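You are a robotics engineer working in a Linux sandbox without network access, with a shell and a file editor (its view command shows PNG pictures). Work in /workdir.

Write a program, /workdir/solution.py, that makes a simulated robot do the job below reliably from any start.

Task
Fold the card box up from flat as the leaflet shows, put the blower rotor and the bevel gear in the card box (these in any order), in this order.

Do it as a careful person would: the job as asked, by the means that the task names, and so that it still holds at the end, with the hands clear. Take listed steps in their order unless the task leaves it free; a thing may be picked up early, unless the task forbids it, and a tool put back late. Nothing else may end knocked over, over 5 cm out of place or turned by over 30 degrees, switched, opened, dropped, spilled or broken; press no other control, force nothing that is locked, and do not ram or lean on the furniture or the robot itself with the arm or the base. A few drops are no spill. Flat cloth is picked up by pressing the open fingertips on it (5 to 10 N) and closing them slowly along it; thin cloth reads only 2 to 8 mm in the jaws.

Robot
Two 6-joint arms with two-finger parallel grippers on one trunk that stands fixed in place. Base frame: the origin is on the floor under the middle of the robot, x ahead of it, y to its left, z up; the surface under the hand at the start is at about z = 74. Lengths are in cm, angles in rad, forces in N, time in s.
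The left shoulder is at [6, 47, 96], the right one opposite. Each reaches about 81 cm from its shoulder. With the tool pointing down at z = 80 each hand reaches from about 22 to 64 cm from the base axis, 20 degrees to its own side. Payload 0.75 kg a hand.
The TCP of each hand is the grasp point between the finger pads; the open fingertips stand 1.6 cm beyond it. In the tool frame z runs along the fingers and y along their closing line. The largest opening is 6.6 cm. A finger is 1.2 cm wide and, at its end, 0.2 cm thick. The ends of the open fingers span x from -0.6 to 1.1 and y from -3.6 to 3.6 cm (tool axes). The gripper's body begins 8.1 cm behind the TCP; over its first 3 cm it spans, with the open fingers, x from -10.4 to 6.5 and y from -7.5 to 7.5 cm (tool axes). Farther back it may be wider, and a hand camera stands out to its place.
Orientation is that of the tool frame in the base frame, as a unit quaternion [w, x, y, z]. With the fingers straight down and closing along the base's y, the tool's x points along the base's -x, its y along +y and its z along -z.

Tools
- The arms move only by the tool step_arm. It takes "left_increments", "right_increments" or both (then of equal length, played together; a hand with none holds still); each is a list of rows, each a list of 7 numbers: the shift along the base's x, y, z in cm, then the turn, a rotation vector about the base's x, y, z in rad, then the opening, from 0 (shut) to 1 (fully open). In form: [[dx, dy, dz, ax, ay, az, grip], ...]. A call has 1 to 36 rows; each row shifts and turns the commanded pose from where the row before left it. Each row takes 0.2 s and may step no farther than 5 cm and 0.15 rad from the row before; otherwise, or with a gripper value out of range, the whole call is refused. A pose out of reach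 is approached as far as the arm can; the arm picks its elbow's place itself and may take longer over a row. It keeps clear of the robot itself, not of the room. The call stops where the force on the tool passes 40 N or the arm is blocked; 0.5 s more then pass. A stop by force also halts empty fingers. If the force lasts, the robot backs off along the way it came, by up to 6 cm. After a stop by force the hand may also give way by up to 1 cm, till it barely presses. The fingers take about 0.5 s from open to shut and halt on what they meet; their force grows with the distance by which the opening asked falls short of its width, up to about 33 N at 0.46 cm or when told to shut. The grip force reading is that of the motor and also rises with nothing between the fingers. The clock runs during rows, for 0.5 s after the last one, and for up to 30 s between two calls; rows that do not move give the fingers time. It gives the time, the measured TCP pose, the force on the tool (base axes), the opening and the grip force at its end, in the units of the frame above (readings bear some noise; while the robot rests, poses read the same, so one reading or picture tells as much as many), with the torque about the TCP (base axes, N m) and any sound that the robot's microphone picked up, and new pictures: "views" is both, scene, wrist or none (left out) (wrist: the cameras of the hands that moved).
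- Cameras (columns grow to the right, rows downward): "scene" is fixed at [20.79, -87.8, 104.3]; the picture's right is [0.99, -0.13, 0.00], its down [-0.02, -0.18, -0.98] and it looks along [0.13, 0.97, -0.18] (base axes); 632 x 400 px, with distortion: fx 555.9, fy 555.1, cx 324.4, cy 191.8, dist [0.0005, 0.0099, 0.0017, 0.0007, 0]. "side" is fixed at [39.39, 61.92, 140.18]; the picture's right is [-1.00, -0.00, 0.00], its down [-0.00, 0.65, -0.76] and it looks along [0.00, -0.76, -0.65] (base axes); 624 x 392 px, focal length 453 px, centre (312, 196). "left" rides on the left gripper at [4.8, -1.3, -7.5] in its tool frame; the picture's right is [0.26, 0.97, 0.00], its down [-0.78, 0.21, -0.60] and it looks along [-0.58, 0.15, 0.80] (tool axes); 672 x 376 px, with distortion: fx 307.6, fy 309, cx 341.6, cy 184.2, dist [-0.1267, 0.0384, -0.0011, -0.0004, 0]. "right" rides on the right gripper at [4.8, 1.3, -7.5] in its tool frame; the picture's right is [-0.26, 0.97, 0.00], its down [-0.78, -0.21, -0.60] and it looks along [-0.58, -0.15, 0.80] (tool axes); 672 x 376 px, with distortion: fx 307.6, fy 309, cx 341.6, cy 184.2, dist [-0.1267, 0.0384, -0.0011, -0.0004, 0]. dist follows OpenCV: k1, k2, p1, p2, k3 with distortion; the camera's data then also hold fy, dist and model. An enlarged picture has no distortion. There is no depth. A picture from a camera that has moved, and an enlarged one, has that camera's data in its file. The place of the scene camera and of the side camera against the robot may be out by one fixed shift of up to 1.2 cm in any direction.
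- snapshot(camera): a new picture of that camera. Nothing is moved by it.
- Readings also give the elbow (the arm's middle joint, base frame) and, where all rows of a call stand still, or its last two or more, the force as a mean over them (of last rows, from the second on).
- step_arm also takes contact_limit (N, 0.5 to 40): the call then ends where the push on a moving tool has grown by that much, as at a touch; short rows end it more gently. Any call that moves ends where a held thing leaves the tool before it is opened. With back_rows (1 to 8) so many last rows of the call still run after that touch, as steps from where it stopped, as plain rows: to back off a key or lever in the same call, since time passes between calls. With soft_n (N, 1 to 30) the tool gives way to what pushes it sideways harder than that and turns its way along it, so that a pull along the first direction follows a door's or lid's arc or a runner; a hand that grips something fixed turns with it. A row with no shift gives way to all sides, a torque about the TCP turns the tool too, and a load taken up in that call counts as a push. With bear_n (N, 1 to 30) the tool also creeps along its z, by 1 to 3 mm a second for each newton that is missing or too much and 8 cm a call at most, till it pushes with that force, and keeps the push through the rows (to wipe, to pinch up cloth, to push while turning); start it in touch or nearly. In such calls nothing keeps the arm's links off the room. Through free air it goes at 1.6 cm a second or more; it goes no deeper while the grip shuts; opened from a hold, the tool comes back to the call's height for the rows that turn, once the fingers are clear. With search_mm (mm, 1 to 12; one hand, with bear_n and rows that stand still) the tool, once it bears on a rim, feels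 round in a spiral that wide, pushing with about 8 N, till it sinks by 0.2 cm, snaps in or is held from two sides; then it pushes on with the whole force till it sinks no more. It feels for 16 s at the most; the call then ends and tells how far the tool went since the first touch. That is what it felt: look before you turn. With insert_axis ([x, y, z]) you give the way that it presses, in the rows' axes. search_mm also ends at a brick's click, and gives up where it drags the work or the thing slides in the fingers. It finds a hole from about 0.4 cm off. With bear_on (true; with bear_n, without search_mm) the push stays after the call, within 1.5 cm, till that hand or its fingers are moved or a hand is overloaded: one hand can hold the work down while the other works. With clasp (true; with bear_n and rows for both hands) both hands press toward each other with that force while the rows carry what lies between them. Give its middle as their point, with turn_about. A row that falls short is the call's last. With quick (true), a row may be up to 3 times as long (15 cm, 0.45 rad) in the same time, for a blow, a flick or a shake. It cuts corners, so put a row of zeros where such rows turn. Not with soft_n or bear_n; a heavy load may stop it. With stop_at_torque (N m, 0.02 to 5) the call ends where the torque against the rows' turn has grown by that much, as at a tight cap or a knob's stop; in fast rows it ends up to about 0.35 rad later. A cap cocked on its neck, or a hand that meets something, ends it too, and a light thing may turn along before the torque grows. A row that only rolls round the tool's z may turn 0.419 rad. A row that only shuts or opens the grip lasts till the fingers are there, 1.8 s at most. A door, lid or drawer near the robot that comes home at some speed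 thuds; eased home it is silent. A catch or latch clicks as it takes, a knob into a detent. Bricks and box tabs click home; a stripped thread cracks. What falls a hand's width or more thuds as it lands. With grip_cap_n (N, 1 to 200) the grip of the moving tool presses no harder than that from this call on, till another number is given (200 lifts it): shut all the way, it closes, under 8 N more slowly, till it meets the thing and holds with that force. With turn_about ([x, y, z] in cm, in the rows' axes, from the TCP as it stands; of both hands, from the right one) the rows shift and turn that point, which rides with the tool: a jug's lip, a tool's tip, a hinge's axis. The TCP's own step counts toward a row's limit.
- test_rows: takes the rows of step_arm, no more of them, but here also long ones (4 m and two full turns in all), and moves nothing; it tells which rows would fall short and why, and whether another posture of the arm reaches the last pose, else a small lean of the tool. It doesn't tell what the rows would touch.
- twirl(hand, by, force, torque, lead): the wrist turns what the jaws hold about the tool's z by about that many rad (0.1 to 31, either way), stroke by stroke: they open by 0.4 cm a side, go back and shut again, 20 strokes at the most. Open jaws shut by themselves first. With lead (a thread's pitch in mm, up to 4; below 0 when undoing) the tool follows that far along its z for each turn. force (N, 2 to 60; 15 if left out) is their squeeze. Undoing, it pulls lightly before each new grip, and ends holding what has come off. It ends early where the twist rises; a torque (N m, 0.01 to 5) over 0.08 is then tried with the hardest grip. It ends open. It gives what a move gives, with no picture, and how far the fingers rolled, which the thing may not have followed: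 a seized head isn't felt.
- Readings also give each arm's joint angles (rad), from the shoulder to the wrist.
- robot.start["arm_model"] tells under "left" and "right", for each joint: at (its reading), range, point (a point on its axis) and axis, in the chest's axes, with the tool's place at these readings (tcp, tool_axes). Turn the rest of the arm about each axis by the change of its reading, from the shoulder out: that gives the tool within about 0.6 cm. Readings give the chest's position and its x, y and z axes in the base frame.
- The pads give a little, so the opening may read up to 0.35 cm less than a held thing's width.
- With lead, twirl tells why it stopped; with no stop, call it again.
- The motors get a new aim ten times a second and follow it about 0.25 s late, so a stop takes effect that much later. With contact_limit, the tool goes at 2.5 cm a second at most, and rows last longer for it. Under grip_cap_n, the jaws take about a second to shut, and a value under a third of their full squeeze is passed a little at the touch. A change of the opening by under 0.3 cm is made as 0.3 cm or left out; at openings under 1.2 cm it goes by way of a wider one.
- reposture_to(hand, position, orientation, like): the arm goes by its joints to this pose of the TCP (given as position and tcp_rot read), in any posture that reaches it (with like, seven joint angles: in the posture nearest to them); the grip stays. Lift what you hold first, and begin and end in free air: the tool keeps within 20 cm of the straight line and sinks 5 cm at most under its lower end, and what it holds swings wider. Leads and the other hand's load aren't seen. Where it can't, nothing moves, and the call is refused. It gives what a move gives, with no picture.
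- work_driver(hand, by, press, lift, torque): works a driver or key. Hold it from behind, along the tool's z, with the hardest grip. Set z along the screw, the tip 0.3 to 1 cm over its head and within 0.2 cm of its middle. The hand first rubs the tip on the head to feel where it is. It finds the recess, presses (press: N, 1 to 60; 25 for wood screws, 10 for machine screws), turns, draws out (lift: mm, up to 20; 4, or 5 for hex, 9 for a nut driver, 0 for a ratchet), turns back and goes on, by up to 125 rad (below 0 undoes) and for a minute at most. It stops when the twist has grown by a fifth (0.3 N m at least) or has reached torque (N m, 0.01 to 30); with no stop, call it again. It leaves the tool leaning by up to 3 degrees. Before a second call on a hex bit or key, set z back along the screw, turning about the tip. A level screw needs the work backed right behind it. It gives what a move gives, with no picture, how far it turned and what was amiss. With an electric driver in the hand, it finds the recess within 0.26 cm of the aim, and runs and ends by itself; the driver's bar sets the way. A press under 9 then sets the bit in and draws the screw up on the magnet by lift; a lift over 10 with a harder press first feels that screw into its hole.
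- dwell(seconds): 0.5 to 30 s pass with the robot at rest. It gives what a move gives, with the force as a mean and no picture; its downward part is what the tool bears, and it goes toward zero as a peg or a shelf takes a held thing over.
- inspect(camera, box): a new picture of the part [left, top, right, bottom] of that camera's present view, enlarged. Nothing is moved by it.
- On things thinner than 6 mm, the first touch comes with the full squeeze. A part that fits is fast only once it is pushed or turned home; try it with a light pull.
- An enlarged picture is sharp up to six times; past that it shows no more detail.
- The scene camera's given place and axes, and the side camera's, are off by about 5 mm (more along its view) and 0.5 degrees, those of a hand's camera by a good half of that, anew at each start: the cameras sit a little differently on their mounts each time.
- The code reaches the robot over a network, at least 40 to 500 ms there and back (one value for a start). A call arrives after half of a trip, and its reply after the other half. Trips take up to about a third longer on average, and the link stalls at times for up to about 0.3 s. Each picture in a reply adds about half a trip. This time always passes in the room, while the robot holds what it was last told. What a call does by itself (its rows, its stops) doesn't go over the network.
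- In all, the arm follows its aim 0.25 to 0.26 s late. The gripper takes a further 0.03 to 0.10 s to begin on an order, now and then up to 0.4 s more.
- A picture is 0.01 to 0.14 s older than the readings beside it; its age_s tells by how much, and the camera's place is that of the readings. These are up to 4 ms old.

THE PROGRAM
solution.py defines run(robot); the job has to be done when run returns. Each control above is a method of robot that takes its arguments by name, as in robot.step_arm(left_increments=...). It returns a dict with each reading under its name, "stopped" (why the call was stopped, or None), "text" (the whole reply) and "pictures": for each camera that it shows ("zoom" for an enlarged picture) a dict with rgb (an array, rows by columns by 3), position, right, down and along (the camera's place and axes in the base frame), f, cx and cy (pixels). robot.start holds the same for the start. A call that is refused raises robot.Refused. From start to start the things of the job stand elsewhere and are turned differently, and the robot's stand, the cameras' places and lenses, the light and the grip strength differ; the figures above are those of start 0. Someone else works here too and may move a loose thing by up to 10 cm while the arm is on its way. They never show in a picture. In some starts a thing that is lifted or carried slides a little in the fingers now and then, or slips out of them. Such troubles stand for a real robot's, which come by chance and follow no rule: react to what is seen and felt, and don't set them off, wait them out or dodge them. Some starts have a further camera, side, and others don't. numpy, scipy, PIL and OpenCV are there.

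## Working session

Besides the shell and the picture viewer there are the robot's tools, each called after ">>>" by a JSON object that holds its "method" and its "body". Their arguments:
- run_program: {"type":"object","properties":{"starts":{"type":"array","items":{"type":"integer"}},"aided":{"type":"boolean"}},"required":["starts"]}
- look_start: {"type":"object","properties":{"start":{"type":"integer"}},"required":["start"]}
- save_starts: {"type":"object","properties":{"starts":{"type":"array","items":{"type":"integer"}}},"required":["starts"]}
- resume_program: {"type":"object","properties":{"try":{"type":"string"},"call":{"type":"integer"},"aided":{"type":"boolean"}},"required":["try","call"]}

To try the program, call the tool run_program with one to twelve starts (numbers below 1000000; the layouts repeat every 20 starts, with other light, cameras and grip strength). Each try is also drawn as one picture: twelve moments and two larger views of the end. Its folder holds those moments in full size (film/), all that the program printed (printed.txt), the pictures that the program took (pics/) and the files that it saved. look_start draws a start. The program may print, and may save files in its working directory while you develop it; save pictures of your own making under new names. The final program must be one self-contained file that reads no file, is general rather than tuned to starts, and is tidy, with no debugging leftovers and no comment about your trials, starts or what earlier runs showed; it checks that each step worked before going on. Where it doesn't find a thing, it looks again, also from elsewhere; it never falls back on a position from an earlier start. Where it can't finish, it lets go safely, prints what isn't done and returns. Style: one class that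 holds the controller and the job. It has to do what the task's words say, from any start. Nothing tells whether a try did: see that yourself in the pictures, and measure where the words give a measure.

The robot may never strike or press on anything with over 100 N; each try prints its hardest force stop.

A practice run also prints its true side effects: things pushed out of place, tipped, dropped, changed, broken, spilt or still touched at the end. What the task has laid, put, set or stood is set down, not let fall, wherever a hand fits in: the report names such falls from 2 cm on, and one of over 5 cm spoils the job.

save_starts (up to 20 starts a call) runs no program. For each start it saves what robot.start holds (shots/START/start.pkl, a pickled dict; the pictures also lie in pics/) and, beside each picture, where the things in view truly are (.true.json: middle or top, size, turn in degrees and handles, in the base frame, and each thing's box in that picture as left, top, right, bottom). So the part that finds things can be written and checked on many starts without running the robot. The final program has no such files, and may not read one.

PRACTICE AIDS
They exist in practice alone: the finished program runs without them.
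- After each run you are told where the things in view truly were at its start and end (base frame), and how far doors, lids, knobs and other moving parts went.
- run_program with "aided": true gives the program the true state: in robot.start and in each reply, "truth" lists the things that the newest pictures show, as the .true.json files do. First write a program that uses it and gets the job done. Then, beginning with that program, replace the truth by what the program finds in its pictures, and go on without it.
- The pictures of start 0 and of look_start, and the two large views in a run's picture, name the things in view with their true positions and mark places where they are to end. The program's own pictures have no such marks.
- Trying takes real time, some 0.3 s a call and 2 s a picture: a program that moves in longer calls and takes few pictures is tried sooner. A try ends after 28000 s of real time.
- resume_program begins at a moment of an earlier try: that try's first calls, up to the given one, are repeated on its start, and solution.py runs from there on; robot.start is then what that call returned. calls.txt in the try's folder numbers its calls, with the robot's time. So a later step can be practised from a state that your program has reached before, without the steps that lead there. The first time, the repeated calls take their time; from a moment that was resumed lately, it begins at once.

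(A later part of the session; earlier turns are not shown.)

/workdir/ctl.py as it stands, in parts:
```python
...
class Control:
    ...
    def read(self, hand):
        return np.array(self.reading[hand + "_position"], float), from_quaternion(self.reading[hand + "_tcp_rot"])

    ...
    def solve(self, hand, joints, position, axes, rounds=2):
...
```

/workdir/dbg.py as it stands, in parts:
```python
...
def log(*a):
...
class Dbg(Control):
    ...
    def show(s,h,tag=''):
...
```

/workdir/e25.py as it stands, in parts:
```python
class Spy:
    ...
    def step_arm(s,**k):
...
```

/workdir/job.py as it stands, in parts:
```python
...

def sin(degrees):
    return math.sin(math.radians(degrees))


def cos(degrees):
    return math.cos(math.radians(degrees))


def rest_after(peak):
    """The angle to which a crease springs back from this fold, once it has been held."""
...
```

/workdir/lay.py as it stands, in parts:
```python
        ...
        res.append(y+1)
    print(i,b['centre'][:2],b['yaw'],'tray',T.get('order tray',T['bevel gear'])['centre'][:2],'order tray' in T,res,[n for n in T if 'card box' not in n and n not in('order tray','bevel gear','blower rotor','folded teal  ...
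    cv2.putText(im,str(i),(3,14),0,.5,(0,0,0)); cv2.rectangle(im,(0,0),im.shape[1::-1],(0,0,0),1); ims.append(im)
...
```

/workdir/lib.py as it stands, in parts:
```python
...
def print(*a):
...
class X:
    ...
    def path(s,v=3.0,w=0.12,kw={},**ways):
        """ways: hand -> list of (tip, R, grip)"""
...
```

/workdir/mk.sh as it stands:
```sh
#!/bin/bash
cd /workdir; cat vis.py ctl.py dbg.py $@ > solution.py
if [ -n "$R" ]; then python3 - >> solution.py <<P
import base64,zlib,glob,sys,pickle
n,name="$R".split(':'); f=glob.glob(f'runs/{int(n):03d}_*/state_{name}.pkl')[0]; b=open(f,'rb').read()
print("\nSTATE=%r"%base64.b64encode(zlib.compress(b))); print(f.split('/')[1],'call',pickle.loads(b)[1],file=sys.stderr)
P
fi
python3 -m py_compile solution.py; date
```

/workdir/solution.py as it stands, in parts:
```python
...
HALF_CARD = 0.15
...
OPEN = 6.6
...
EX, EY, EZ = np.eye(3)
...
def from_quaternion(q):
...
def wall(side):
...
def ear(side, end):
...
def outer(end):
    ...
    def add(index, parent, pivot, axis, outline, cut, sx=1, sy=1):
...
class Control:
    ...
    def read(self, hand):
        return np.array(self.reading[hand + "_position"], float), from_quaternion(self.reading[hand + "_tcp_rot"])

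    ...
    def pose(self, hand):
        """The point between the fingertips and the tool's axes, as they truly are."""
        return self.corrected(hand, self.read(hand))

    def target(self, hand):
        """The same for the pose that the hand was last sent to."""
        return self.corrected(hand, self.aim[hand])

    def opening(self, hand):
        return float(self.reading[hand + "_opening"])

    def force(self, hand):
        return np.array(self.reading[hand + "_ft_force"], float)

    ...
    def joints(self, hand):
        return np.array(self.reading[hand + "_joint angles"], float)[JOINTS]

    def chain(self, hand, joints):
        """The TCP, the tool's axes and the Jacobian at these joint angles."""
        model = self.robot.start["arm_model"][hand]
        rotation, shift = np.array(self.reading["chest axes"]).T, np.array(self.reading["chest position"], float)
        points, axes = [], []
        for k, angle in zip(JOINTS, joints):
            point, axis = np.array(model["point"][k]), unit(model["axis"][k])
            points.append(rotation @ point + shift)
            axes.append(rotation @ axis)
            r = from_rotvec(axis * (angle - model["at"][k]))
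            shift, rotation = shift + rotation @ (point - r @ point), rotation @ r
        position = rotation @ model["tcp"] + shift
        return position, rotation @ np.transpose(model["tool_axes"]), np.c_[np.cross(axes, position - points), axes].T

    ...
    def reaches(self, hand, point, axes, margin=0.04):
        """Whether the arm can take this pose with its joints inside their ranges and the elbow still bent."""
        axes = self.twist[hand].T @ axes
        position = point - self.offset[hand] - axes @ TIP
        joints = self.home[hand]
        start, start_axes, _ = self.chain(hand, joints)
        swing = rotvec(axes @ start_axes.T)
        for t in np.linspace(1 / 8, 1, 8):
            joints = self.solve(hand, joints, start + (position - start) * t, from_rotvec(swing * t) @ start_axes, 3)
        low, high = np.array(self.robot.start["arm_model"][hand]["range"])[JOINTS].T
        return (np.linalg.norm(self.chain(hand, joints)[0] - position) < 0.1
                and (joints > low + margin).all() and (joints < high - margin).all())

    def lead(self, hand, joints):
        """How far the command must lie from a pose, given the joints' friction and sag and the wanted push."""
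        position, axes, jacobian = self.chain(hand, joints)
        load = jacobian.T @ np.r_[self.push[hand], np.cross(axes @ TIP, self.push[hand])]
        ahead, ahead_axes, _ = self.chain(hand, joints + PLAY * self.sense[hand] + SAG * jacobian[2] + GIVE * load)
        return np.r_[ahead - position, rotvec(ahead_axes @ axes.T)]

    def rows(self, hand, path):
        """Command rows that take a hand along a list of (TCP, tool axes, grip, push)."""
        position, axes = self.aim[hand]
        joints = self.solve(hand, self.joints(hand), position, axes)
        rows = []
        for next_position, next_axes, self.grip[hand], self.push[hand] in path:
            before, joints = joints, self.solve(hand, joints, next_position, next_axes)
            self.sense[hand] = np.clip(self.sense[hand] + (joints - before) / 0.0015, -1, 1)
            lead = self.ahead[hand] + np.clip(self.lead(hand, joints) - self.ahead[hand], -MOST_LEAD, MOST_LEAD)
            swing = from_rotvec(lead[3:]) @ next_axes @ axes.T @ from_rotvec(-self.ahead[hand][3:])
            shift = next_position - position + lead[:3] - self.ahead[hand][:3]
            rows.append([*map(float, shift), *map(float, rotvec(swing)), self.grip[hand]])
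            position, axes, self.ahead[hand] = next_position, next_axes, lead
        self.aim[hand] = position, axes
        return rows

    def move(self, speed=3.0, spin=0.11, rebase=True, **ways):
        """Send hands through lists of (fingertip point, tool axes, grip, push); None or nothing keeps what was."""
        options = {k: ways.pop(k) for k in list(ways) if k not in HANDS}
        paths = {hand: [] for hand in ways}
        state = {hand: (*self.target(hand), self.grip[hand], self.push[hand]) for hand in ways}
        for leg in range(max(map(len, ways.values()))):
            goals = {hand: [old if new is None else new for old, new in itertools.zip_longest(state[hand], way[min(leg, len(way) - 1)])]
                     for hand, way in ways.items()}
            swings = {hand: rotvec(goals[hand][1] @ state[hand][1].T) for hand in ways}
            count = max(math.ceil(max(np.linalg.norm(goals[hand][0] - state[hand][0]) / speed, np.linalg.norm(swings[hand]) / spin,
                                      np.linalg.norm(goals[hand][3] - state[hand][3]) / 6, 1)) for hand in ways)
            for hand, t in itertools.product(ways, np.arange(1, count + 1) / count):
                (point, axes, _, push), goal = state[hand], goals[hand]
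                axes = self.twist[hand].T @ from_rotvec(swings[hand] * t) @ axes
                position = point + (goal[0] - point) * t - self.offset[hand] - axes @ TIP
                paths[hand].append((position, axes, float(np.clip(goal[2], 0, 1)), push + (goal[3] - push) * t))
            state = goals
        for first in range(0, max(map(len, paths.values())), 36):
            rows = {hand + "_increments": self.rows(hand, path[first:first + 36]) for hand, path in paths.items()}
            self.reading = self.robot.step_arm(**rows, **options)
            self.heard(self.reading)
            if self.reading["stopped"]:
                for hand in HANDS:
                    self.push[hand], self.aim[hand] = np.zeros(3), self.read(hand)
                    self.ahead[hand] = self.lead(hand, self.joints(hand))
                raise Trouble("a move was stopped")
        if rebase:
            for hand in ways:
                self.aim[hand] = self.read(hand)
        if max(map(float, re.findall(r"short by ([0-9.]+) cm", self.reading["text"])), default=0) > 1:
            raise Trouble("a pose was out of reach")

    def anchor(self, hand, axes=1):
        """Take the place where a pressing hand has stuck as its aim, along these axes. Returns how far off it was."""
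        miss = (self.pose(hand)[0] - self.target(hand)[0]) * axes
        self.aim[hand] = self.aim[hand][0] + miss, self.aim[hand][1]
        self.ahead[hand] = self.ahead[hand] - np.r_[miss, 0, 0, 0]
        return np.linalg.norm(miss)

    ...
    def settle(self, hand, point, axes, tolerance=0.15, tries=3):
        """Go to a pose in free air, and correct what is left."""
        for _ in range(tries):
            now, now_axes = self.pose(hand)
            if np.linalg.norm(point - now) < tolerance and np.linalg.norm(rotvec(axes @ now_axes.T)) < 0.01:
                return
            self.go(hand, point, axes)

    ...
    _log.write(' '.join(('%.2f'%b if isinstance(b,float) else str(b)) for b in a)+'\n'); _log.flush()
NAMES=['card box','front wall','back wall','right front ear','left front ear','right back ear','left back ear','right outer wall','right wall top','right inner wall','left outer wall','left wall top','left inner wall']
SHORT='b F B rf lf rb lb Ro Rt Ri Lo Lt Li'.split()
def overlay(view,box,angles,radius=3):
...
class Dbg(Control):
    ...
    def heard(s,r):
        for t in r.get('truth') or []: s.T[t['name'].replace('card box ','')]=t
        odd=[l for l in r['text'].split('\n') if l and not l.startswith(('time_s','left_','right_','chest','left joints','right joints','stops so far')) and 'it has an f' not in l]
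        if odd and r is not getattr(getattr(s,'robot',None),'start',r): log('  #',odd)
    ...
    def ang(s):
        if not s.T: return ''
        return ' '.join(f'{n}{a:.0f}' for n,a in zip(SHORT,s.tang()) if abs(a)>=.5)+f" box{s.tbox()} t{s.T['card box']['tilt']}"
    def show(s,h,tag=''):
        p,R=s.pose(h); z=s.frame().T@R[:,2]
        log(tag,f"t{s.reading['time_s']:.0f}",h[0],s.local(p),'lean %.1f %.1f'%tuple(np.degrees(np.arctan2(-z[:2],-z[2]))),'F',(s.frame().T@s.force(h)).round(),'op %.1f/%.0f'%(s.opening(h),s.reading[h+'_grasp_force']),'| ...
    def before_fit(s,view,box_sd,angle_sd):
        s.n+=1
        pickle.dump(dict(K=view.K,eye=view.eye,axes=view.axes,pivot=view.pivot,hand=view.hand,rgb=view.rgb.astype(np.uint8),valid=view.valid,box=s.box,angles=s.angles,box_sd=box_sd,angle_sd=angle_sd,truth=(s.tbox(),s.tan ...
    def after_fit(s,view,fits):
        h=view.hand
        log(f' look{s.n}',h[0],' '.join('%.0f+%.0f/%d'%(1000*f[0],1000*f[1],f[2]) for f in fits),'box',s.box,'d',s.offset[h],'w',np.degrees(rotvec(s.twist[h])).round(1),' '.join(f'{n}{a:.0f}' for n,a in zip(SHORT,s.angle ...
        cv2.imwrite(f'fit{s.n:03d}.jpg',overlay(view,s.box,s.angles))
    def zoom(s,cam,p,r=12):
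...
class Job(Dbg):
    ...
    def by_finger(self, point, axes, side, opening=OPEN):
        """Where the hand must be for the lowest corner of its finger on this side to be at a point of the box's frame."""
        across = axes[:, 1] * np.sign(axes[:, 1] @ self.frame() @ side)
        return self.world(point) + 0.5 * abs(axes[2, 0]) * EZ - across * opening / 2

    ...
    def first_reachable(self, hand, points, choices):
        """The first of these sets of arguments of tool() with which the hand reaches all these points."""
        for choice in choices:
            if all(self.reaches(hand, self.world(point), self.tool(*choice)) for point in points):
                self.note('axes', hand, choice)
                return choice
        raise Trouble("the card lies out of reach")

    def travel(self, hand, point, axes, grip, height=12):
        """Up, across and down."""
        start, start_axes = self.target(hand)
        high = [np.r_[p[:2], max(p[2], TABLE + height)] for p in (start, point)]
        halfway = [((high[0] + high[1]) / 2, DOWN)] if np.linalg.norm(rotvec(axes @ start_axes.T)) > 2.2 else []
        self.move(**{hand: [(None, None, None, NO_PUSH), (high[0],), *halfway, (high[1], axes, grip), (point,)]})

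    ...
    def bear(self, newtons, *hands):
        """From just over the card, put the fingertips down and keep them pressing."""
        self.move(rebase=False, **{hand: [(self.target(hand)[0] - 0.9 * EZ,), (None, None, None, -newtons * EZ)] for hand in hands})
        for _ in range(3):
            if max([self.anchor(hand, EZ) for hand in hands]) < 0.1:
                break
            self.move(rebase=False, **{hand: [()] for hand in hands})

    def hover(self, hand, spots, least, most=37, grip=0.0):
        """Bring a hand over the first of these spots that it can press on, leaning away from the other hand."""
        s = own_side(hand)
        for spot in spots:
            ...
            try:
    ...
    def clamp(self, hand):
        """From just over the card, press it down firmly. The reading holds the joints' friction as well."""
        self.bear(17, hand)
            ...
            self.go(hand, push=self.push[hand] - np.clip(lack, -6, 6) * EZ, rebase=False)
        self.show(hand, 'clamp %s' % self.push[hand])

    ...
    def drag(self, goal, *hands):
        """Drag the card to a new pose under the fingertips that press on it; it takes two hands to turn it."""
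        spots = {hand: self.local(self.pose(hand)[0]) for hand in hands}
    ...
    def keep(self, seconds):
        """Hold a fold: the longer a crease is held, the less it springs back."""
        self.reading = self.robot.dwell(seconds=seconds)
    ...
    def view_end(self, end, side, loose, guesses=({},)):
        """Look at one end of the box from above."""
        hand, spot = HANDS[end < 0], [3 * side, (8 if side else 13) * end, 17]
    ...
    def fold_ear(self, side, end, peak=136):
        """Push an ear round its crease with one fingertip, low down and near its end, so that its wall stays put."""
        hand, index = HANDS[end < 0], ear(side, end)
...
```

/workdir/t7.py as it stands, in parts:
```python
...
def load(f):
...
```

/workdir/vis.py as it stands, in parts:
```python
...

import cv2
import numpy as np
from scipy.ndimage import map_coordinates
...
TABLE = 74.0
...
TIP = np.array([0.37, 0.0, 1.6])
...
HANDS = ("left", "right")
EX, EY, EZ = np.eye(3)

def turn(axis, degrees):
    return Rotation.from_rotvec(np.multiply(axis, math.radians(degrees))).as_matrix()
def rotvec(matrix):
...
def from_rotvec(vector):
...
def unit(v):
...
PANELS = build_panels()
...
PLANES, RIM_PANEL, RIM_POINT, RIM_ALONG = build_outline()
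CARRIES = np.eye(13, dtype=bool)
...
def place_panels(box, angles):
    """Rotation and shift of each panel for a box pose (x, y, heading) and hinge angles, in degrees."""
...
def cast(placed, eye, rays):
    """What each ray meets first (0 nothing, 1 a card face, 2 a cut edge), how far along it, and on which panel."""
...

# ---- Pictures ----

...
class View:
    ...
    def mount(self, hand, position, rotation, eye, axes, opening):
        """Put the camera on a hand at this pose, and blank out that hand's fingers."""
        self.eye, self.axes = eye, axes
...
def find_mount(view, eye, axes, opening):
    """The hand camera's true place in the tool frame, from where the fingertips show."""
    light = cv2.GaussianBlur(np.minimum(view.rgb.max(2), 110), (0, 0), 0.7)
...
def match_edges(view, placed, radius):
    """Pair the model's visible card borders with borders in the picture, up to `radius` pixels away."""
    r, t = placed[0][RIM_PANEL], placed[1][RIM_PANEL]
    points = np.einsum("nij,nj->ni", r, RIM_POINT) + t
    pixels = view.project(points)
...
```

```bash
cd /workdir && mkdir -p old && cp vis.py ctl.py job.py dbg.py mk.sh old/ && mv e[0-9]*.py job_old*.py ctl_old.py old/ && python3 - <<'P'
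import re
s=open('vis.py').read()
head=s[:s.index('# ---- Pictures ----')]
head='''"""Fold a card box up from its flat blank, then put the blower rotor and the bevel gear in it.

The hands' cameras are matched against a model of the blank, which gives the box's pose, the angle of every
crease and the hands' own errors. The next step is always chosen from what was last seen.
Lengths are in cm, forces in N and angles in degrees.
"""
import collections
import copy
import itertools
import math
import re
from types import SimpleNamespace
'''+head[head.index('\nimport cv2'):]
head=head.replace('''def turn(axis, degrees):''','''def sin(degrees):
    return math.sin(math.radians(degrees))


def cos(degrees):
    return math.cos(math.radians(degrees))


def turn(axis, degrees):''')
open('p1.py','w').write(head)
P
cat > p2.py <<'E'
# ---- Pictures ----

RADII = (40, 30, 20, 14, 10, 6, 4, 3)
PARTS = {"blower rotor": ((2.2, 0), (2.2, 2.6)), "bevel gear": ((2.05, 0), (2.05, 0.8), (0.8, 2.4))}  # radius, height
PART_FOOT = 0.35


def make_view(picture, white=(1, 1, 1)):
    """An undistorted picture in neutral colours, with its camera."""
    K = np.array([[picture["f"], 0, picture["cx"]], [0, picture.get("fy", picture["f"]), picture["cy"]], [0, 0, 1.0]])
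    rgb = np.ascontiguousarray(picture["rgb"], np.uint8)
    if picture.get("dist") is not None:
        rgb = cv2.undistort(rgb, K, np.array(picture["dist"], float))
    u, _, vt = np.linalg.svd(np.c_[picture["right"], picture["down"], picture["along"]])
    view = SimpleNamespace(K=K, eye=np.array(picture["position"], float), axes=u @ vt, valid=np.zeros(rgb.shape[:2], np.uint8))
    view.valid[2:-2, 2:-2] = 1
    sort_colours(view, cv2.GaussianBlur(rgb.astype(np.float32), (0, 0), 0.7) / np.float32(white))
    return view


def sort_colours(view, rgb):
    red, green, blue = rgb.transpose(2, 0, 1)
    view.rgb, view.light = rgb, rgb.mean(2)
    view.warm, view.tint = np.maximum(red - blue, 0), (red - blue) / (red + blue + 12)
    orange = (red - green > 0.6 * (red - blue)) & (red - green > 0.18 * red + 4)
    view.parts = dict(zip(PARTS, (orange, (blue - red > 0.25 * blue + 4) & (blue - green > 0.15 * blue + 2))))
    view.teal = (green - red > 0.2 * green + 4) & (blue < 1.15 * green)
    view.card = (view.tint > 0.115) & (red > 42) & (green > 0.62 * red) & (green < 0.97 * red) & ~orange
    view.bare = (abs(view.tint) < 0.085) & (view.light > 50)


def table_colour(view):
    """The colour cast of the grey table in front of the robot."""
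    v, u = np.nonzero(view.valid)
    rgb, ground = view.rgb[v, u], on_level(view, np.c_[u, v], 0)
    grey = (rgb.min(1) > 0.77 * rgb.max(1)) & (rgb.min(1) > 45) & (abs(ground[:, :2] - [34, 0]) < [18, 50]).all(1)
    colour = np.median(rgb[grey], 0) if grey.sum() > 500 else np.ones(3)
    return colour / colour.mean()


def project(view, points):
    q = (points - view.eye) @ view.axes @ view.K.T
    return q[..., :2] / np.maximum(q[..., 2:], 1e-3)


def rays(view, pixels):
    return np.concatenate([pixels, np.ones_like(pixels[..., :1])], -1) @ (view.axes @ np.linalg.inv(view.K)).T


def on_level(view, pixels, height):
    """Where the rays through these pixels are at this height over the table."""
    way = rays(view, pixels)
    return view.eye + way * ((TABLE + height - view.eye[2]) / np.minimum(way[..., 2:], -1e-3))


def usable(view, pixels):
    u, v = np.round(np.clip(pixels, -1, 1e4)).astype(int).T
    height, width = view.valid.shape
    return view.valid[np.clip(v, 0, height - 1), np.clip(u, 0, width - 1)].T > 0


def sample(image, points):
    return map_coordinates(image, [points[..., 1], points[..., 0]], order=1, mode="nearest")


def shift_view(view, offset, rotation):
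    """Move a camera, and turn it about its hand's fingertips."""
    r = from_rotvec(rotation)
    view.eye, view.axes = view.pivot + offset + r @ (view.eye - view.pivot), r @ view.axes
    view.pivot = view.pivot + offset


def mount_view(view, tips, rotation, eye, axes, opening):
    """Put the camera on a hand at this pose, and blank out that hand's fingers."""
    view.eye, view.axes = eye, axes
    for s in (-1, 1):
        corners = [(x, s * (opening / 2 + y), z) for x, y, z in
                   ((-0.2, 0, 1.65), (0.95, 0, 1.65), (0.95, 0.2, 1.65), (-2.2, 0.2, -4.5), (2.25, 0.2, -4.5),
                    (2.25, 2.75, -4.5), (1.6, 1.5, -1.4), (0, 4.5, -4.5), (-2.4, 0.2, -7), (1.5, 0.2, -7), (1, 5, -7))]
        hull = cv2.convexHull(np.int32(np.clip(project(view, np.array(corners)), -5000, 5000)))
        cv2.fillConvexPoly(view.valid, hull, 0)
        cv2.polylines(view.valid, [hull], True, 0, 5)
    view.pivot, view.eye, view.axes = tips, tips + rotation @ (eye - TIP), rotation @ axes


def finger_edges(opening):
    edges = []
    for s in (-1, 1):
        y = s * opening / 2
        edges += [((-0.12, y, 1.6), (0.86, y, 1.6)), ((-0.12, y, 1.6), (-1.27, y + 0.28 * s, -1.9)),
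                  ((0.86, y + 0.08 * s, 1.6), (1.49, y + 1.31 * s, -1.4))]
    return np.array(edges)


def find_mount(view, eye, axes, opening):
    """The hand camera's true place in the tool frame, from where the fingertips show."""
    light = cv2.GaussianBlur(np.minimum(view.rgb.max(2), 110), (0, 0), 0.7)
    grid = np.array(list(itertools.product(range(-6, 7), repeat=3)))
    for step in (0.12, 0.025):
        eyes = eye + grid * step
        q = (finger_edges(opening) - eyes[:, None, None]) @ axes @ view.K.T
        q = q[..., :2] / q[..., 2:]
        a, b = q[:, :, 0], q[:, :, 1]
        normal = unit((b - a)[..., ::-1] * [1, -1])
        middle = q.reshape(len(eyes), 2, 6, 2).mean(2).repeat(3, 1)
        normal = 1.2 * (normal * np.sign((((a + b) / 2 - middle) * normal).sum(-1, keepdims=True)))[:, :, None]
        points = a[:, :, None] + (b - a)[:, :, None] * np.linspace(0.1, 0.9, 8)[:, None]
        eye = eyes[(sample(light, points + normal) - sample(light, points - normal)).mean((1, 2)).argmax()]
    return eye


def match_edges(view, placed, radius):
    """Pair the model's visible card borders with borders in the picture, up to `radius` pixels away."""
    r, t = placed[0][RIM_PANEL], placed[1][RIM_PANEL]
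    points = np.einsum("nij,nj->ni", r, RIM_POINT) + t
    pixels = project(view, points)
    along = unit(project(view, points + 0.05 * np.einsum("nij,nj->ni", r, RIM_ALONG)) - pixels)
    keep = np.flatnonzero(usable(view, pixels) & ((points - view.eye) @ view.axes[:, 2] > 3))
    points, pixels, along = points[keep], pixels[keep], along[keep]
    normal = along[:, ::-1] * [1, -1]
    seen = cast(placed, view.eye, points - view.eye)[1] > 1 - 0.25 / np.linalg.norm(points - view.eye, axis=1)
    sides = np.array([cast(placed, view.eye, rays(view, pixels + d * normal))[0] == 1 for d in (-2, -0.4, 0.4, 1.1, 2, -1.1)])
    ahead, behind = sides[[2, 3, 4]], sides[[1, 5, 0]]
    forward, backward = behind.all(0) & ~ahead[:2].any(0), ahead.all(0) & ~behind[:2].any(0)
    normal[backward] *= -1
    chosen = seen & (forward | backward)
    if radius > 6:
        chosen &= cast(placed, view.eye, rays(view, pixels + 0.5 * min(radius, 20) * normal))[0] == 0
    keep, points, pixels, along, normal = keep[chosen], points[chosen], pixels[chosen], along[chosen], normal[chosen]
    steps = np.arange(-radius - 3, radius + 3.1, 0.5)
    line = pixels[:, None] + normal[:, None] * steps[:, None]
    warm, tint = (sum(sample(image, line + k * along[:, None]) for k in (-2, 0, 2)) / 3 for image in (view.warm, view.tint))
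    inside, beyond = (warm[:, 2:-10] + warm[:, 4:-8]) / 2, (warm[:, 8:-4] + warm[:, 9:-3]) / 2
    clear = usable(view, line)
    strength = (inside - beyond) / (inside + beyond + 15) * (tint[:, 2:-10] > 0.11) * clear[:, :-12] * clear[:, 12:]
    steps = steps[6:-6]
    slope = (warm[:, 5:-7] - warm[:, 7:-5]) / (inside + beyond + 15)
    score = np.where(strength > 0.12, np.minimum(strength, 0.3) + slope, 0) * np.exp(-0.5 * (steps / radius) ** 2)
    best = score.argmax(1)
    found = score[np.arange(len(best)), best] > 0
    return RIM_PANEL[keep][found], points[found], normal[found], steps[best][found]


def fit_box(views, box, angles, box_sd, angle_sd, hand_sd):
    """Refine the box's pose, its creases' angles and the pose error of the hand that took these views."""
    views, box, angles = [copy.copy(view) for view in views], np.array(box, float), np.array(angles, float)
    sd = np.concatenate([box_sd, angle_sd[1:], hand_sd]).astype(float)
    moved = np.zeros(len(sd))
    for radius in RADII:
        placed = place_panels(box, angles)
        jacobians, errors = [], []
        for view in views:
            panel, points, normal, error = match_edges(view, placed, radius)
            pixels = project(view, points)
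            pull = np.stack([((project(view, points + 0.01 * e) - pixels) * normal).sum(1) / 0.01 for e in np.eye(3)], 1)
            jacobian = np.zeros((len(points), len(sd)))
            jacobian[:, :2] = pull[:, :2]
            for j, (_, pivot, axis, _, _) in enumerate(PANELS):
                lever = points - (placed[0][j] @ pivot + placed[1][j])
                jacobian[:, 2 + j] = np.cross(lever, pull) @ (placed[0][j] @ axis) * CARRIES[j, panel] * math.radians(1)
            jacobian[:, 15:] = -np.c_[pull, np.cross(points - view.pivot, pull) * math.radians(1)]
            jacobians.append(jacobian * sd)
            errors.append(error)
        jacobian, error = np.vstack(jacobians), np.concatenate(errors)
        step = np.zeros(len(sd))
        for scale in (radius, radius / 2, radius / 3.5, radius / 3.5):
            weight = 1 / (1 + ((error - jacobian @ step) / scale) ** 2) ** 2 / (3 + radius / 2)
            normal_matrix = jacobian.T @ (jacobian * weight[:, None]) + np.eye(len(sd))
            step = np.linalg.solve(normal_matrix, jacobian.T @ (weight * error) - moved)
        moved += step
        change = step * sd
        box += change[:3]
        angles[1:] += change[3:15]
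        for view in views:
            shift_view(view, change[15:18], np.radians(change[18:]))
    wrong, uneven = mismatch(views, box, angles)
    return SimpleNamespace(box=box, angles=angles, views=views, wrong=wrong, cost=wrong + uneven,
                           edges=int((abs(error - jacobian @ step) < 1.5).sum()))


def mismatch(views, box, angles):
    """How far the model is from explaining the pictures: the share of its area that is off, and that of uneven shading."""
    wrong, uneven, total = 20.0, 0.0, 20.0
    for view in views:
        height, width = view.valid.shape
        v, u = np.mgrid[2:height:4, 2:width:4].reshape(2, -1)
        ground = on_level(view, np.c_[u, v], 0)
        near = (abs((ground[:, :2] - box[:2]) @ turn(EZ, box[2])[:2, :2]) < [16, 28]).all(1)
        label, _, panel = cast(place_panels(box, angles), view.eye, rays(view, np.c_[u, v]))
        card, bare = (mask[v, u] & (view.valid[v, u] > 0) for mask in (view.card, view.bare))
        wrong += (card & near & (label == 0)).sum() + (bare & (label == 1)).sum()
        total += (card & (near | (label > 0))).sum()
        for index in range(13):
            on = card & (panel == index)
            if on.sum() > 5:
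                shade = np.log(view.light[v[on], u[on]])
                uneven += np.minimum(((shade - np.median(shade)) / 0.4) ** 2, 1).sum()
    return wrong / total, uneven / total


def search_box(views, angles):
    """The box pose, anywhere on the table, that puts the most of the model's rim on card-coloured pixels."""
    rotations, shifts = place_panels((0, 0, 0), angles)
    points = np.einsum("nij,nj->ni", rotations[RIM_PANEL], RIM_POINT) + shifts[RIM_PANEL]
    middles = np.array([r @ panel[3].mean(0) + t for r, t, panel in zip(rotations, shifts, PANELS)])
    points = (points + 0.8 * unit(middles[RIM_PANEL] - points))[::7]
    grid = np.array([(x, y, 0) for x in range(14, 56) for y in range(-18, 42)])
    worths = [(view.card - 1.5 * view.bare) * view.valid for view in views]
    found = []
    for heading in range(-72, 73, 4):
        score = np.zeros(len(grid))
        for view, worth in zip(views, worths):
            pixels = project(view, grid[:, None] + points @ turn(EZ, heading).T)
            u, v = np.clip(pixels, 0, np.array(worth.shape[::-1]) - 1).astype(int).T
            score += worth[v, u].sum(0)
        found.append((score.max(), *grid[score.argmax(), :2], heading))
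    return np.array(max(found)[1:], float)


def middle_of(hull):
    moments = cv2.moments(hull)
    return np.array([moments["m10"], moments["m01"]]) / moments["m00"]


def find_part(view, name):
    """How well the best patch of a part's colour matches its outline (0 to 1), and where the part then stands."""
    rings = np.array([(r * cos(a), r * sin(a), TABLE + PART_FOOT + z) for r, z in PARTS[name] for a in range(0, 360, 15)])
    mask = cv2.morphologyEx(view.parts[name] * view.valid, cv2.MORPH_CLOSE, np.ones((5, 5), np.uint8))
    best = 0.0, None
    for contour in cv2.findContours(mask, cv2.RETR_EXTERNAL, cv2.CHAIN_APPROX_SIMPLE)[0]:
        hull = cv2.convexHull(np.float32(contour))
        if cv2.contourArea(hull) < 120:
            continue
        seen = on_level(view, middle_of(hull), 1.5) * [1, 1, 0]
        if not (10 < seen[0] < 62 and abs(seen[1]) < 62):
            continue
        place = seen
        for _ in range(3):
            model = cv2.convexHull(np.float32(project(view, rings + place)))
            place = place + seen - on_level(view, middle_of(model), 1.5) * [1, 1, 0]
        shared = cv2.intersectConvexConvex(hull, model)[0]
        left, top, width, height = cv2.boundingRect(contour)
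        cloth = view.teal[max(top - 4, 0):top + height + 4, max(left - 4, 0):left + width + 4].mean()
        score = shared / (cv2.contourArea(hull) + cv2.contourArea(model) - shared) - cloth
        if score > best[0]:
            best = score, place + TABLE * EZ
    return best


E
cat > t10.py <<'P'
exec(open('p1.py').read()+open('p2.py').read())
import pickle,time
np.set_printoptions(precision=1,suppress=True,linewidth=200)
for s in range(12):
    d=pickle.load(open(f'runs/067_start{s}/survey.pkl','rb')); V={}
    T={t['name']:t for t in d['start_truth']}; b=T['card box']; tb=np.array([*b['centre'][:2],b['yaw']+90])
    for h in HANDS:
        v=SimpleNamespace(**d[h]); v.rgb=v.rgb.astype(np.float32); sort_colours(v,v.rgb/table_colour(v).astype(np.float32)); V[h]=v
    t=time.time(); box=search_box([V['left']],np.zeros(13)); t1=time.time()-t
    f=fit_box([V['left']],box,np.zeros(13),(3,3,6),np.zeros(13),(0,0,.5,4,4,4))
    g=fit_box([V['right']],f.box,np.zeros(13),(.5,.5,.5),np.zeros(13),(0,0,.5,4,4,4))
    print(s,'search',box-tb,'%.1fs'%t1,'fit',f.box-tb,'%.3f %d'%(f.wrong,f.edges),np.degrees(rotvec(f.views[0].axes@V['left'].axes.T)),'R %.3f %d'%(g.wrong,g.edges),np.degrees(rotvec(g.views[0].axes@V['right'].axes.T)),end=' ')
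    for n in PARTS:
        q,p=find_part(g.views[0],n); q2,p2=find_part(f.views[0],n); print('| %.2f'%q,None if p is None else p[:2]-T[n]['centre'][:2],'%.2f'%q2,end=' ')
    print()
P
python3 t10.py
```

```text
0 search [ -17.4    2.5 -100. ] 0.9s fit [-17.1   2.5 -96.7] 0.155 31 [ 0.2 -0.  -1.6] R 0.174 0 [0. 0. 0.] | 0.91 [-2.2  1.8] 0.14 | 0.90 [-2.6  2. ] 0.00 
1 search [ 3.3  5.  -5. ] 0.9s fit [ 0.9  0.4 -2.1] 0.023 198 [-5.2  3.1 -0.2] R 0.049 20 [ 4.5  1.1 -2.7] | 0.90 [0.4 0.6] 0.52 | 0.83 [0.2 0.5] 0.90 
2 search [-2.  -4.5  4. ] 0.9s fit [-0.9 -0.2  2.1] 0.019 161 [ 1.6 -1.  -0.6] R 0.050 30 [-1.5 -2.   2.4] | 0.83 [ 0.2 -0.4] 0.38 | 0.83 [0.3 0.2] 0.00 
3 search [-1.  -1.8  4. ] 0.9s fit [-1.  -1.1  3.9] 0.018 134 [1.8 0.3 0.1] R 0.043 18 [-4.4 -5.2  0.5] | 0.97 [ 0.9 -0.4] 0.00 | 0.74 [ 1.2 -0.5] 0.00 
4 search [ 0.2 -0.9 -7. ] 0.9s fit [-0.1 -0.5 -6.5] 0.020 150 [ 0.7  1.5 -0.3] R 0.027 35 [-0.7  6.4 -4.9] | 0.90 [-2.1  0.2] 0.00 | 0.87 [-2.7 -0.1] 0.00 
5 search [-1.6  0.2 -2. ] 0.9s fit [-0.6 -0.3 -0.7] 0.035 170 [ 0.6 -1.4 -0.5] R 0.288 18 [-5.4 -2.7  2.6] | 0.93 [-1.1  0.1] 0.45 | 0.86 [-1.1  0. ] 0.00 
6 search [ 0.  -2.5  3. ] 0.9s fit [-0.7 -0.6  1.2] 0.023 236 [3.5 0.  0.2] R 0.037 86 [ 3.   2.8 -1.8] | 0.96 [ 0.7 -0.5] 0.42 | 0.86 [ 1.1 -0.2] 0.00 
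7 search [-0.1  1.   0. ] 0.8s fit [-0.4  0.3 -0.8] 0.022 180 [-2.2  0.3  0.7] R 0.027 135 [-0.4 -0.1  1.7] | 0.97 [-0.8  0.7] 0.14 | 0.84 [-0.9  0.6] 0.00 
8 search [ 0.  -0.8 -3. ] 0.9s fit [-0.6 -0.4 -2.1] 0.019 147 [ 0.5  2.1 -0.2] R 0.025 52 [-3.   4.4 -2.7] | 0.97 [-1.6  0.2] 0.00 | 0.83 [-1.8 -0.1] 0.00 
9 search [-3.  -1.8  5. ] 0.9s fit [-0.8 -0.2  2.8] 0.018 145 [ 1.6 -3.   0.8] R 0.050 27 [-1.5 -1.1 -1. ] | 0.92 [1.  0.4] 0.09 | 0.84 [1.1 0.6] 0.00 
10 search [ 0.  -2.2 -4. ] 0.9s fit [-0.   0.2 -3.6] 0.018 250 [-2.4  1.2 -0.6] R 0.046 30 [-0.3  4.9 -4.3] | 0.95 [-1.2  0.5] 0.13 | 0.88 [-1.6  0.4] 0.00 
11 search [ 0.3  0.9 -4. ] 0.8s fit [-0.8 -0.4 -2.7] 0.023 185 [-2.6  2.7  0.4] R 0.049 175 [ 4.3  1.3 -0.3] | 0.63 [-1.7  0.5] 0.10 | 0.14 [-3.3 -0.5] 0.00 
```

```bash
cd /workdir && python3 - <<'P'
s=open('p2.py').read()
s=s.replace('''    """The box pose, anywhere on the table, that puts the most of the model's rim on card-coloured pixels."""''','''    """A few box poses, anywhere on the table, that put the most of the model's rim on card-coloured pixels."""''')
s=s.replace('''    return np.array(max(found)[1:], float)
''','''    poses = []
    for _, *pose in sorted(found, reverse=True):
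        if all(abs(pose[2] - better[2]) > 14 for better in poses):
            poses.append(pose)
    return poses[:3]
''')
open('p2.py','w').write(s)
P
cat > p3.py <<'E'
# ---- The robot and the job ----

DOWN = np.diag([-1.0, 1.0, -1.0])
NO_PUSH = np.zeros(3)
JOINTS = [0, 1, 3, 4, 5, 6]
PLAY = np.array([4.5, 11.0, 8.5, 2.5, 2.5, 5.5]) * 1e-3  # rad by which friction holds each joint behind its aim
SAG = np.array([0, 0.62, 0, 0.5, 0.4, 0]) * 1e-3  # rad for each cm of level lever
GIVE = 1 / np.array([6500, 28000, 16000, 2500, 2500, 1300])  # rad for each N cm
MOST_LEAD = np.array([1.1, 1.1, 1.1, 0.022, 0.022, 0.022])
WALL_LENGTH, WALL_MOMENT = 6.25, 30.0
WALLS, EARS = (1, -1), ((-1, 1), (1, 1), (1, -1), (-1, -1))
PLACES = dict(zip(PARTS, ((0, 1.5), (0, -4.0))))
WORST_MATCH = 0.16


def other(hand):
    return HANDS[hand == "left"]


def own_side(hand):
    return 1 if hand == "left" else -1


def hand_at(end):
    return HANDS[end < 0]


def flap(end, *values):
    return {outer(end) + k: value for k, value in enumerate(values)}


class BoxJob:
    """A step that does not work raises RuntimeError; the hands are then cleared and the scene is looked at afresh."""

    def __init__(self, robot):
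        self.robot = robot
        self.reading = robot.start
        self.aim, self.grip, self.push, self.sense, self.ahead = {}, {}, {}, {}, {}
        self.offset, self.twist, self.doubt, self.camera, self.white = {}, {}, {}, {}, {}
        self.home = {hand: self.joints(hand) for hand in HANDS}
        for hand in HANDS:
            self.aim[hand] = self.read(hand)
            self.grip[hand], self.push[hand], self.sense[hand] = 1.0, NO_PUSH, np.zeros(6)
            self.ahead[hand] = self.lead(hand, self.joints(hand))
            self.offset[hand], self.twist[hand], self.doubt[hand] = np.zeros(3), np.eye(3), (0, 0, 0.5, 4, 4, 4)
            view = make_view(robot.start["pictures"][hand])
            axes = self.read(hand)[1].T @ view.axes
            self.camera[hand] = find_mount(view, np.array([4.8, -1.3 * own_side(hand), -7.5]), axes, self.opening(hand)), axes
        self.box, self.angles, self.parts = np.zeros(3), np.zeros(13), {}
        self.pinching, self.carried, self.clicks = None, None, 0
        self.seen, self.squared, self.locked, self.packed = False, False, set(), set()

    # ---- Where things are ----

    def read(self, hand):
        return np.array(self.reading[hand + "_position"], float), from_quaternion(self.reading[hand + "_tcp_rot"])

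    def corrected(self, hand, pose):
        return pose[0] + pose[1] @ TIP + self.offset[hand], self.twist[hand] @ pose[1]

    def pose(self, hand):
        """The point between the fingertips and the tool's axes, as they truly are."""
        return self.corrected(hand, self.read(hand))

    def target(self, hand):
        """The same for the pose that the hand was last sent to."""
        return self.corrected(hand, self.aim[hand])

    def opening(self, hand):
        return float(self.reading[hand + "_opening"])

    def force(self, hand):
        return np.array(self.reading[hand + "_ft_force"], float)

    def frame(self):
        return turn(EZ, self.box[2])

    def world(self, point):
        return self.frame() @ np.asarray(point, float) + [self.box[0], self.box[1], TABLE]

    def local(self, point):
        return self.frame().T @ (point - [self.box[0], self.box[1], TABLE])

    def changed(self, changes):
        angles = self.angles.copy()
        angles[list(changes)] = list(changes.values())
        return angles

    def on_panel(self, index, point, changes):
        """Where a point of the flat blank is, in the box's frame, with these creases' angles changed."""
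        rotations, shifts = place_panels((0, 0, 0), self.changed(changes))
        return rotations[index] @ point + shifts[index] - TABLE * EZ

    def on_flap(self, end, rise, roll, distance):
        """A point on the underside of an end flap's last panel, with the flap raised and its top rolled by these angles."""
        return self.on_panel(outer(end) + 2, [0, distance * end, 0], flap(end, rise, roll / 2, roll / 2))

    def tool(self, yaw=0.0, lean_x=0.0, lean_y=0.0, swing=0.0):
        """Tool axes: fingers down, turned by yaw, the wrist tipped toward the box's +x and +y, all of it turned by swing."""
        return self.frame() @ turn(EZ, swing) @ turn(EY, lean_x) @ turn(EX, -lean_y) @ turn(EZ, yaw) @ DOWN

    def by_finger(self, point, axes, side, opening=OPEN):
        """Where the hand must be for the lowest corner of its finger on this side to be at a point of the box's frame."""
        across = axes[:, 1] * np.sign(axes[:, 1] @ self.frame() @ side)
        return self.world(point) + 0.5 * abs(axes[2, 0]) * EZ - across * opening / 2

    def clear_of_tray(self, reach, least):
        """The y for the box's middle at which what reaches this far to its right stays off the parts' tray."""
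        return max([least] + [self.parts[name][1] + 6.8 + reach for name in PARTS if name not in self.packed])

    # ---- The arms ----

    def joints(self, hand):
        return np.array(self.reading[hand + "_joint angles"], float)[JOINTS]

    def chain(self, hand, joints):
        """The TCP, the tool's axes and the Jacobian at these joint angles."""
        model = self.robot.start["arm_model"][hand]
        rotation, shift = np.array(self.reading["chest axes"]).T, np.array(self.reading["chest position"], float)
        points, axes = [], []
        for k, angle in zip(JOINTS, joints):
            point, axis = np.array(model["point"][k]), unit(model["axis"][k])
            points.append(rotation @ point + shift)
            axes.append(rotation @ axis)
            r = from_rotvec(axis * (angle - model["at"][k]))
            shift, rotation = shift + rotation @ (point - r @ point), rotation @ r
        position = rotation @ model["tcp"] + shift
        return position, rotation @ np.transpose(model["tool_axes"]), np.c_[np.cross(axes, position - points), axes].T

    def solve(self, hand, joints, position, axes, rounds=2):
        for _ in range(rounds):
            now, now_axes, jacobian = self.chain(hand, joints)
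            weighted = jacobian * [[1], [1], [1], [20], [20], [20]]
            miss = np.r_[position - now, 20 * rotvec(axes @ now_axes.T)]
            joints = joints + np.clip(np.linalg.solve(weighted.T @ weighted + 0.5 * np.eye(6), weighted.T @ miss), -0.4, 0.4)
        return joints

    def reaches(self, hand, point, axes, margin=0.04):
        """Whether the arm can take this pose with its joints inside their ranges and the elbow still bent."""
        axes = self.twist[hand].T @ axes
        position = point - self.offset[hand] - axes @ TIP
        joints = self.home[hand]
        start, start_axes, _ = self.chain(hand, joints)
        swing = rotvec(axes @ start_axes.T)
        for t in np.linspace(1 / 8, 1, 8):
            joints = self.solve(hand, joints, start + (position - start) * t, from_rotvec(swing * t) @ start_axes, 3)
        low, high = np.array(self.robot.start["arm_model"][hand]["range"])[JOINTS].T
        return (np.linalg.norm(self.chain(hand, joints)[0] - position) < 0.1
                and (joints > low + margin).all() and (joints < high - margin).all())

    def first_reachable(self, hand, points, choices):
        """The first of these sets of arguments of tool() with which the hand reaches all these points of the box's frame."""
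        for choice in choices:
            if all(self.reaches(hand, self.world(point), self.tool(*choice)) for point in points):
                log(' axes', hand, choice)  #D
                return choice
        log(' unreachable', hand, points, choices[0], self.box)  #D
        raise RuntimeError("the work lies out of reach")

    def lead(self, hand, joints):
        """How far the command must lie from a pose, given the joints' friction and sag and the wanted push."""
        position, axes, jacobian = self.chain(hand, joints)
        load = jacobian.T @ np.r_[self.push[hand], np.cross(axes @ TIP, self.push[hand])]
        ahead, ahead_axes, _ = self.chain(hand, joints + PLAY * self.sense[hand] + SAG * jacobian[2] + GIVE * load)
        return np.r_[ahead - position, rotvec(ahead_axes @ axes.T)]

    def rows(self, hand, path):
        """Command rows that take a hand along a list of (TCP, tool axes, grip, push)."""
        position, axes = self.aim[hand]
        joints = self.solve(hand, self.joints(hand), position, axes)
        rows = []
        for next_position, next_axes, self.grip[hand], self.push[hand] in path:
            before, joints = joints, self.solve(hand, joints, next_position, next_axes)
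            self.sense[hand] = np.clip(self.sense[hand] + (joints - before) / 0.0015, -1, 1)
            lead = self.ahead[hand] + np.clip(self.lead(hand, joints) - self.ahead[hand], -MOST_LEAD, MOST_LEAD)
            swing = from_rotvec(lead[3:]) @ next_axes @ axes.T @ from_rotvec(-self.ahead[hand][3:])
            shift = next_position - position + lead[:3] - self.ahead[hand][:3]
            rows.append([*map(float, shift), *map(float, rotvec(swing)), self.grip[hand]])
            position, axes, self.ahead[hand] = next_position, next_axes, lead
        self.aim[hand] = position, axes
        return rows

    def take(self, reply):
        self.reading = reply
        self.clicks += sum(line.count("click") for line in reply["text"].splitlines() if line.startswith("heard"))
        self.heard(reply)  #D

    def move(self, speed=3.0, spin=0.11, rebase=True, **ways):
        """Send hands through lists of (fingertip point, tool axes, grip, push); None or nothing keeps what was."""
        options = {k: ways.pop(k) for k in list(ways) if k not in HANDS}
        paths = {hand: [] for hand in ways}
        state = {hand: (*self.target(hand), self.grip[hand], self.push[hand]) for hand in ways}
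        for leg in range(max(map(len, ways.values()))):
            goals = {hand: [old if new is None else new for old, new in itertools.zip_longest(state[hand], way[min(leg, len(way) - 1)])]
                     for hand, way in ways.items()}
            swings = {hand: rotvec(goals[hand][1] @ state[hand][1].T) for hand in ways}
            count = max(math.ceil(max(np.linalg.norm(goals[hand][0] - state[hand][0]) / speed, np.linalg.norm(swings[hand]) / spin,
                                      np.linalg.norm(goals[hand][3] - state[hand][3]) / 6, 1)) for hand in ways)
            for hand, t in itertools.product(ways, np.arange(1, count + 1) / count):
                (point, axes, _, push), goal = state[hand], goals[hand]
                axes = self.twist[hand].T @ from_rotvec(swings[hand] * t) @ axes
                position = point + (goal[0] - point) * t - self.offset[hand] - axes @ TIP
                paths[hand].append((position, axes, float(np.clip(goal[2], 0, 1)), push + (goal[3] - push) * t))
            state = goals
        for first in range(0, max(map(len, paths.values())), 36):
            rows = {hand + "_increments": self.rows(hand, path[first:first + 36]) for hand, path in paths.items()}
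            self.take(self.robot.step_arm(**rows, **options))
            if self.reading["stopped"]:
                for hand in HANDS:
                    self.push[hand], self.aim[hand] = NO_PUSH, self.read(hand)
                    self.ahead[hand] = self.lead(hand, self.joints(hand))
                raise RuntimeError("a move was stopped")
        if rebase:
            for hand in ways:
                self.aim[hand] = self.read(hand)
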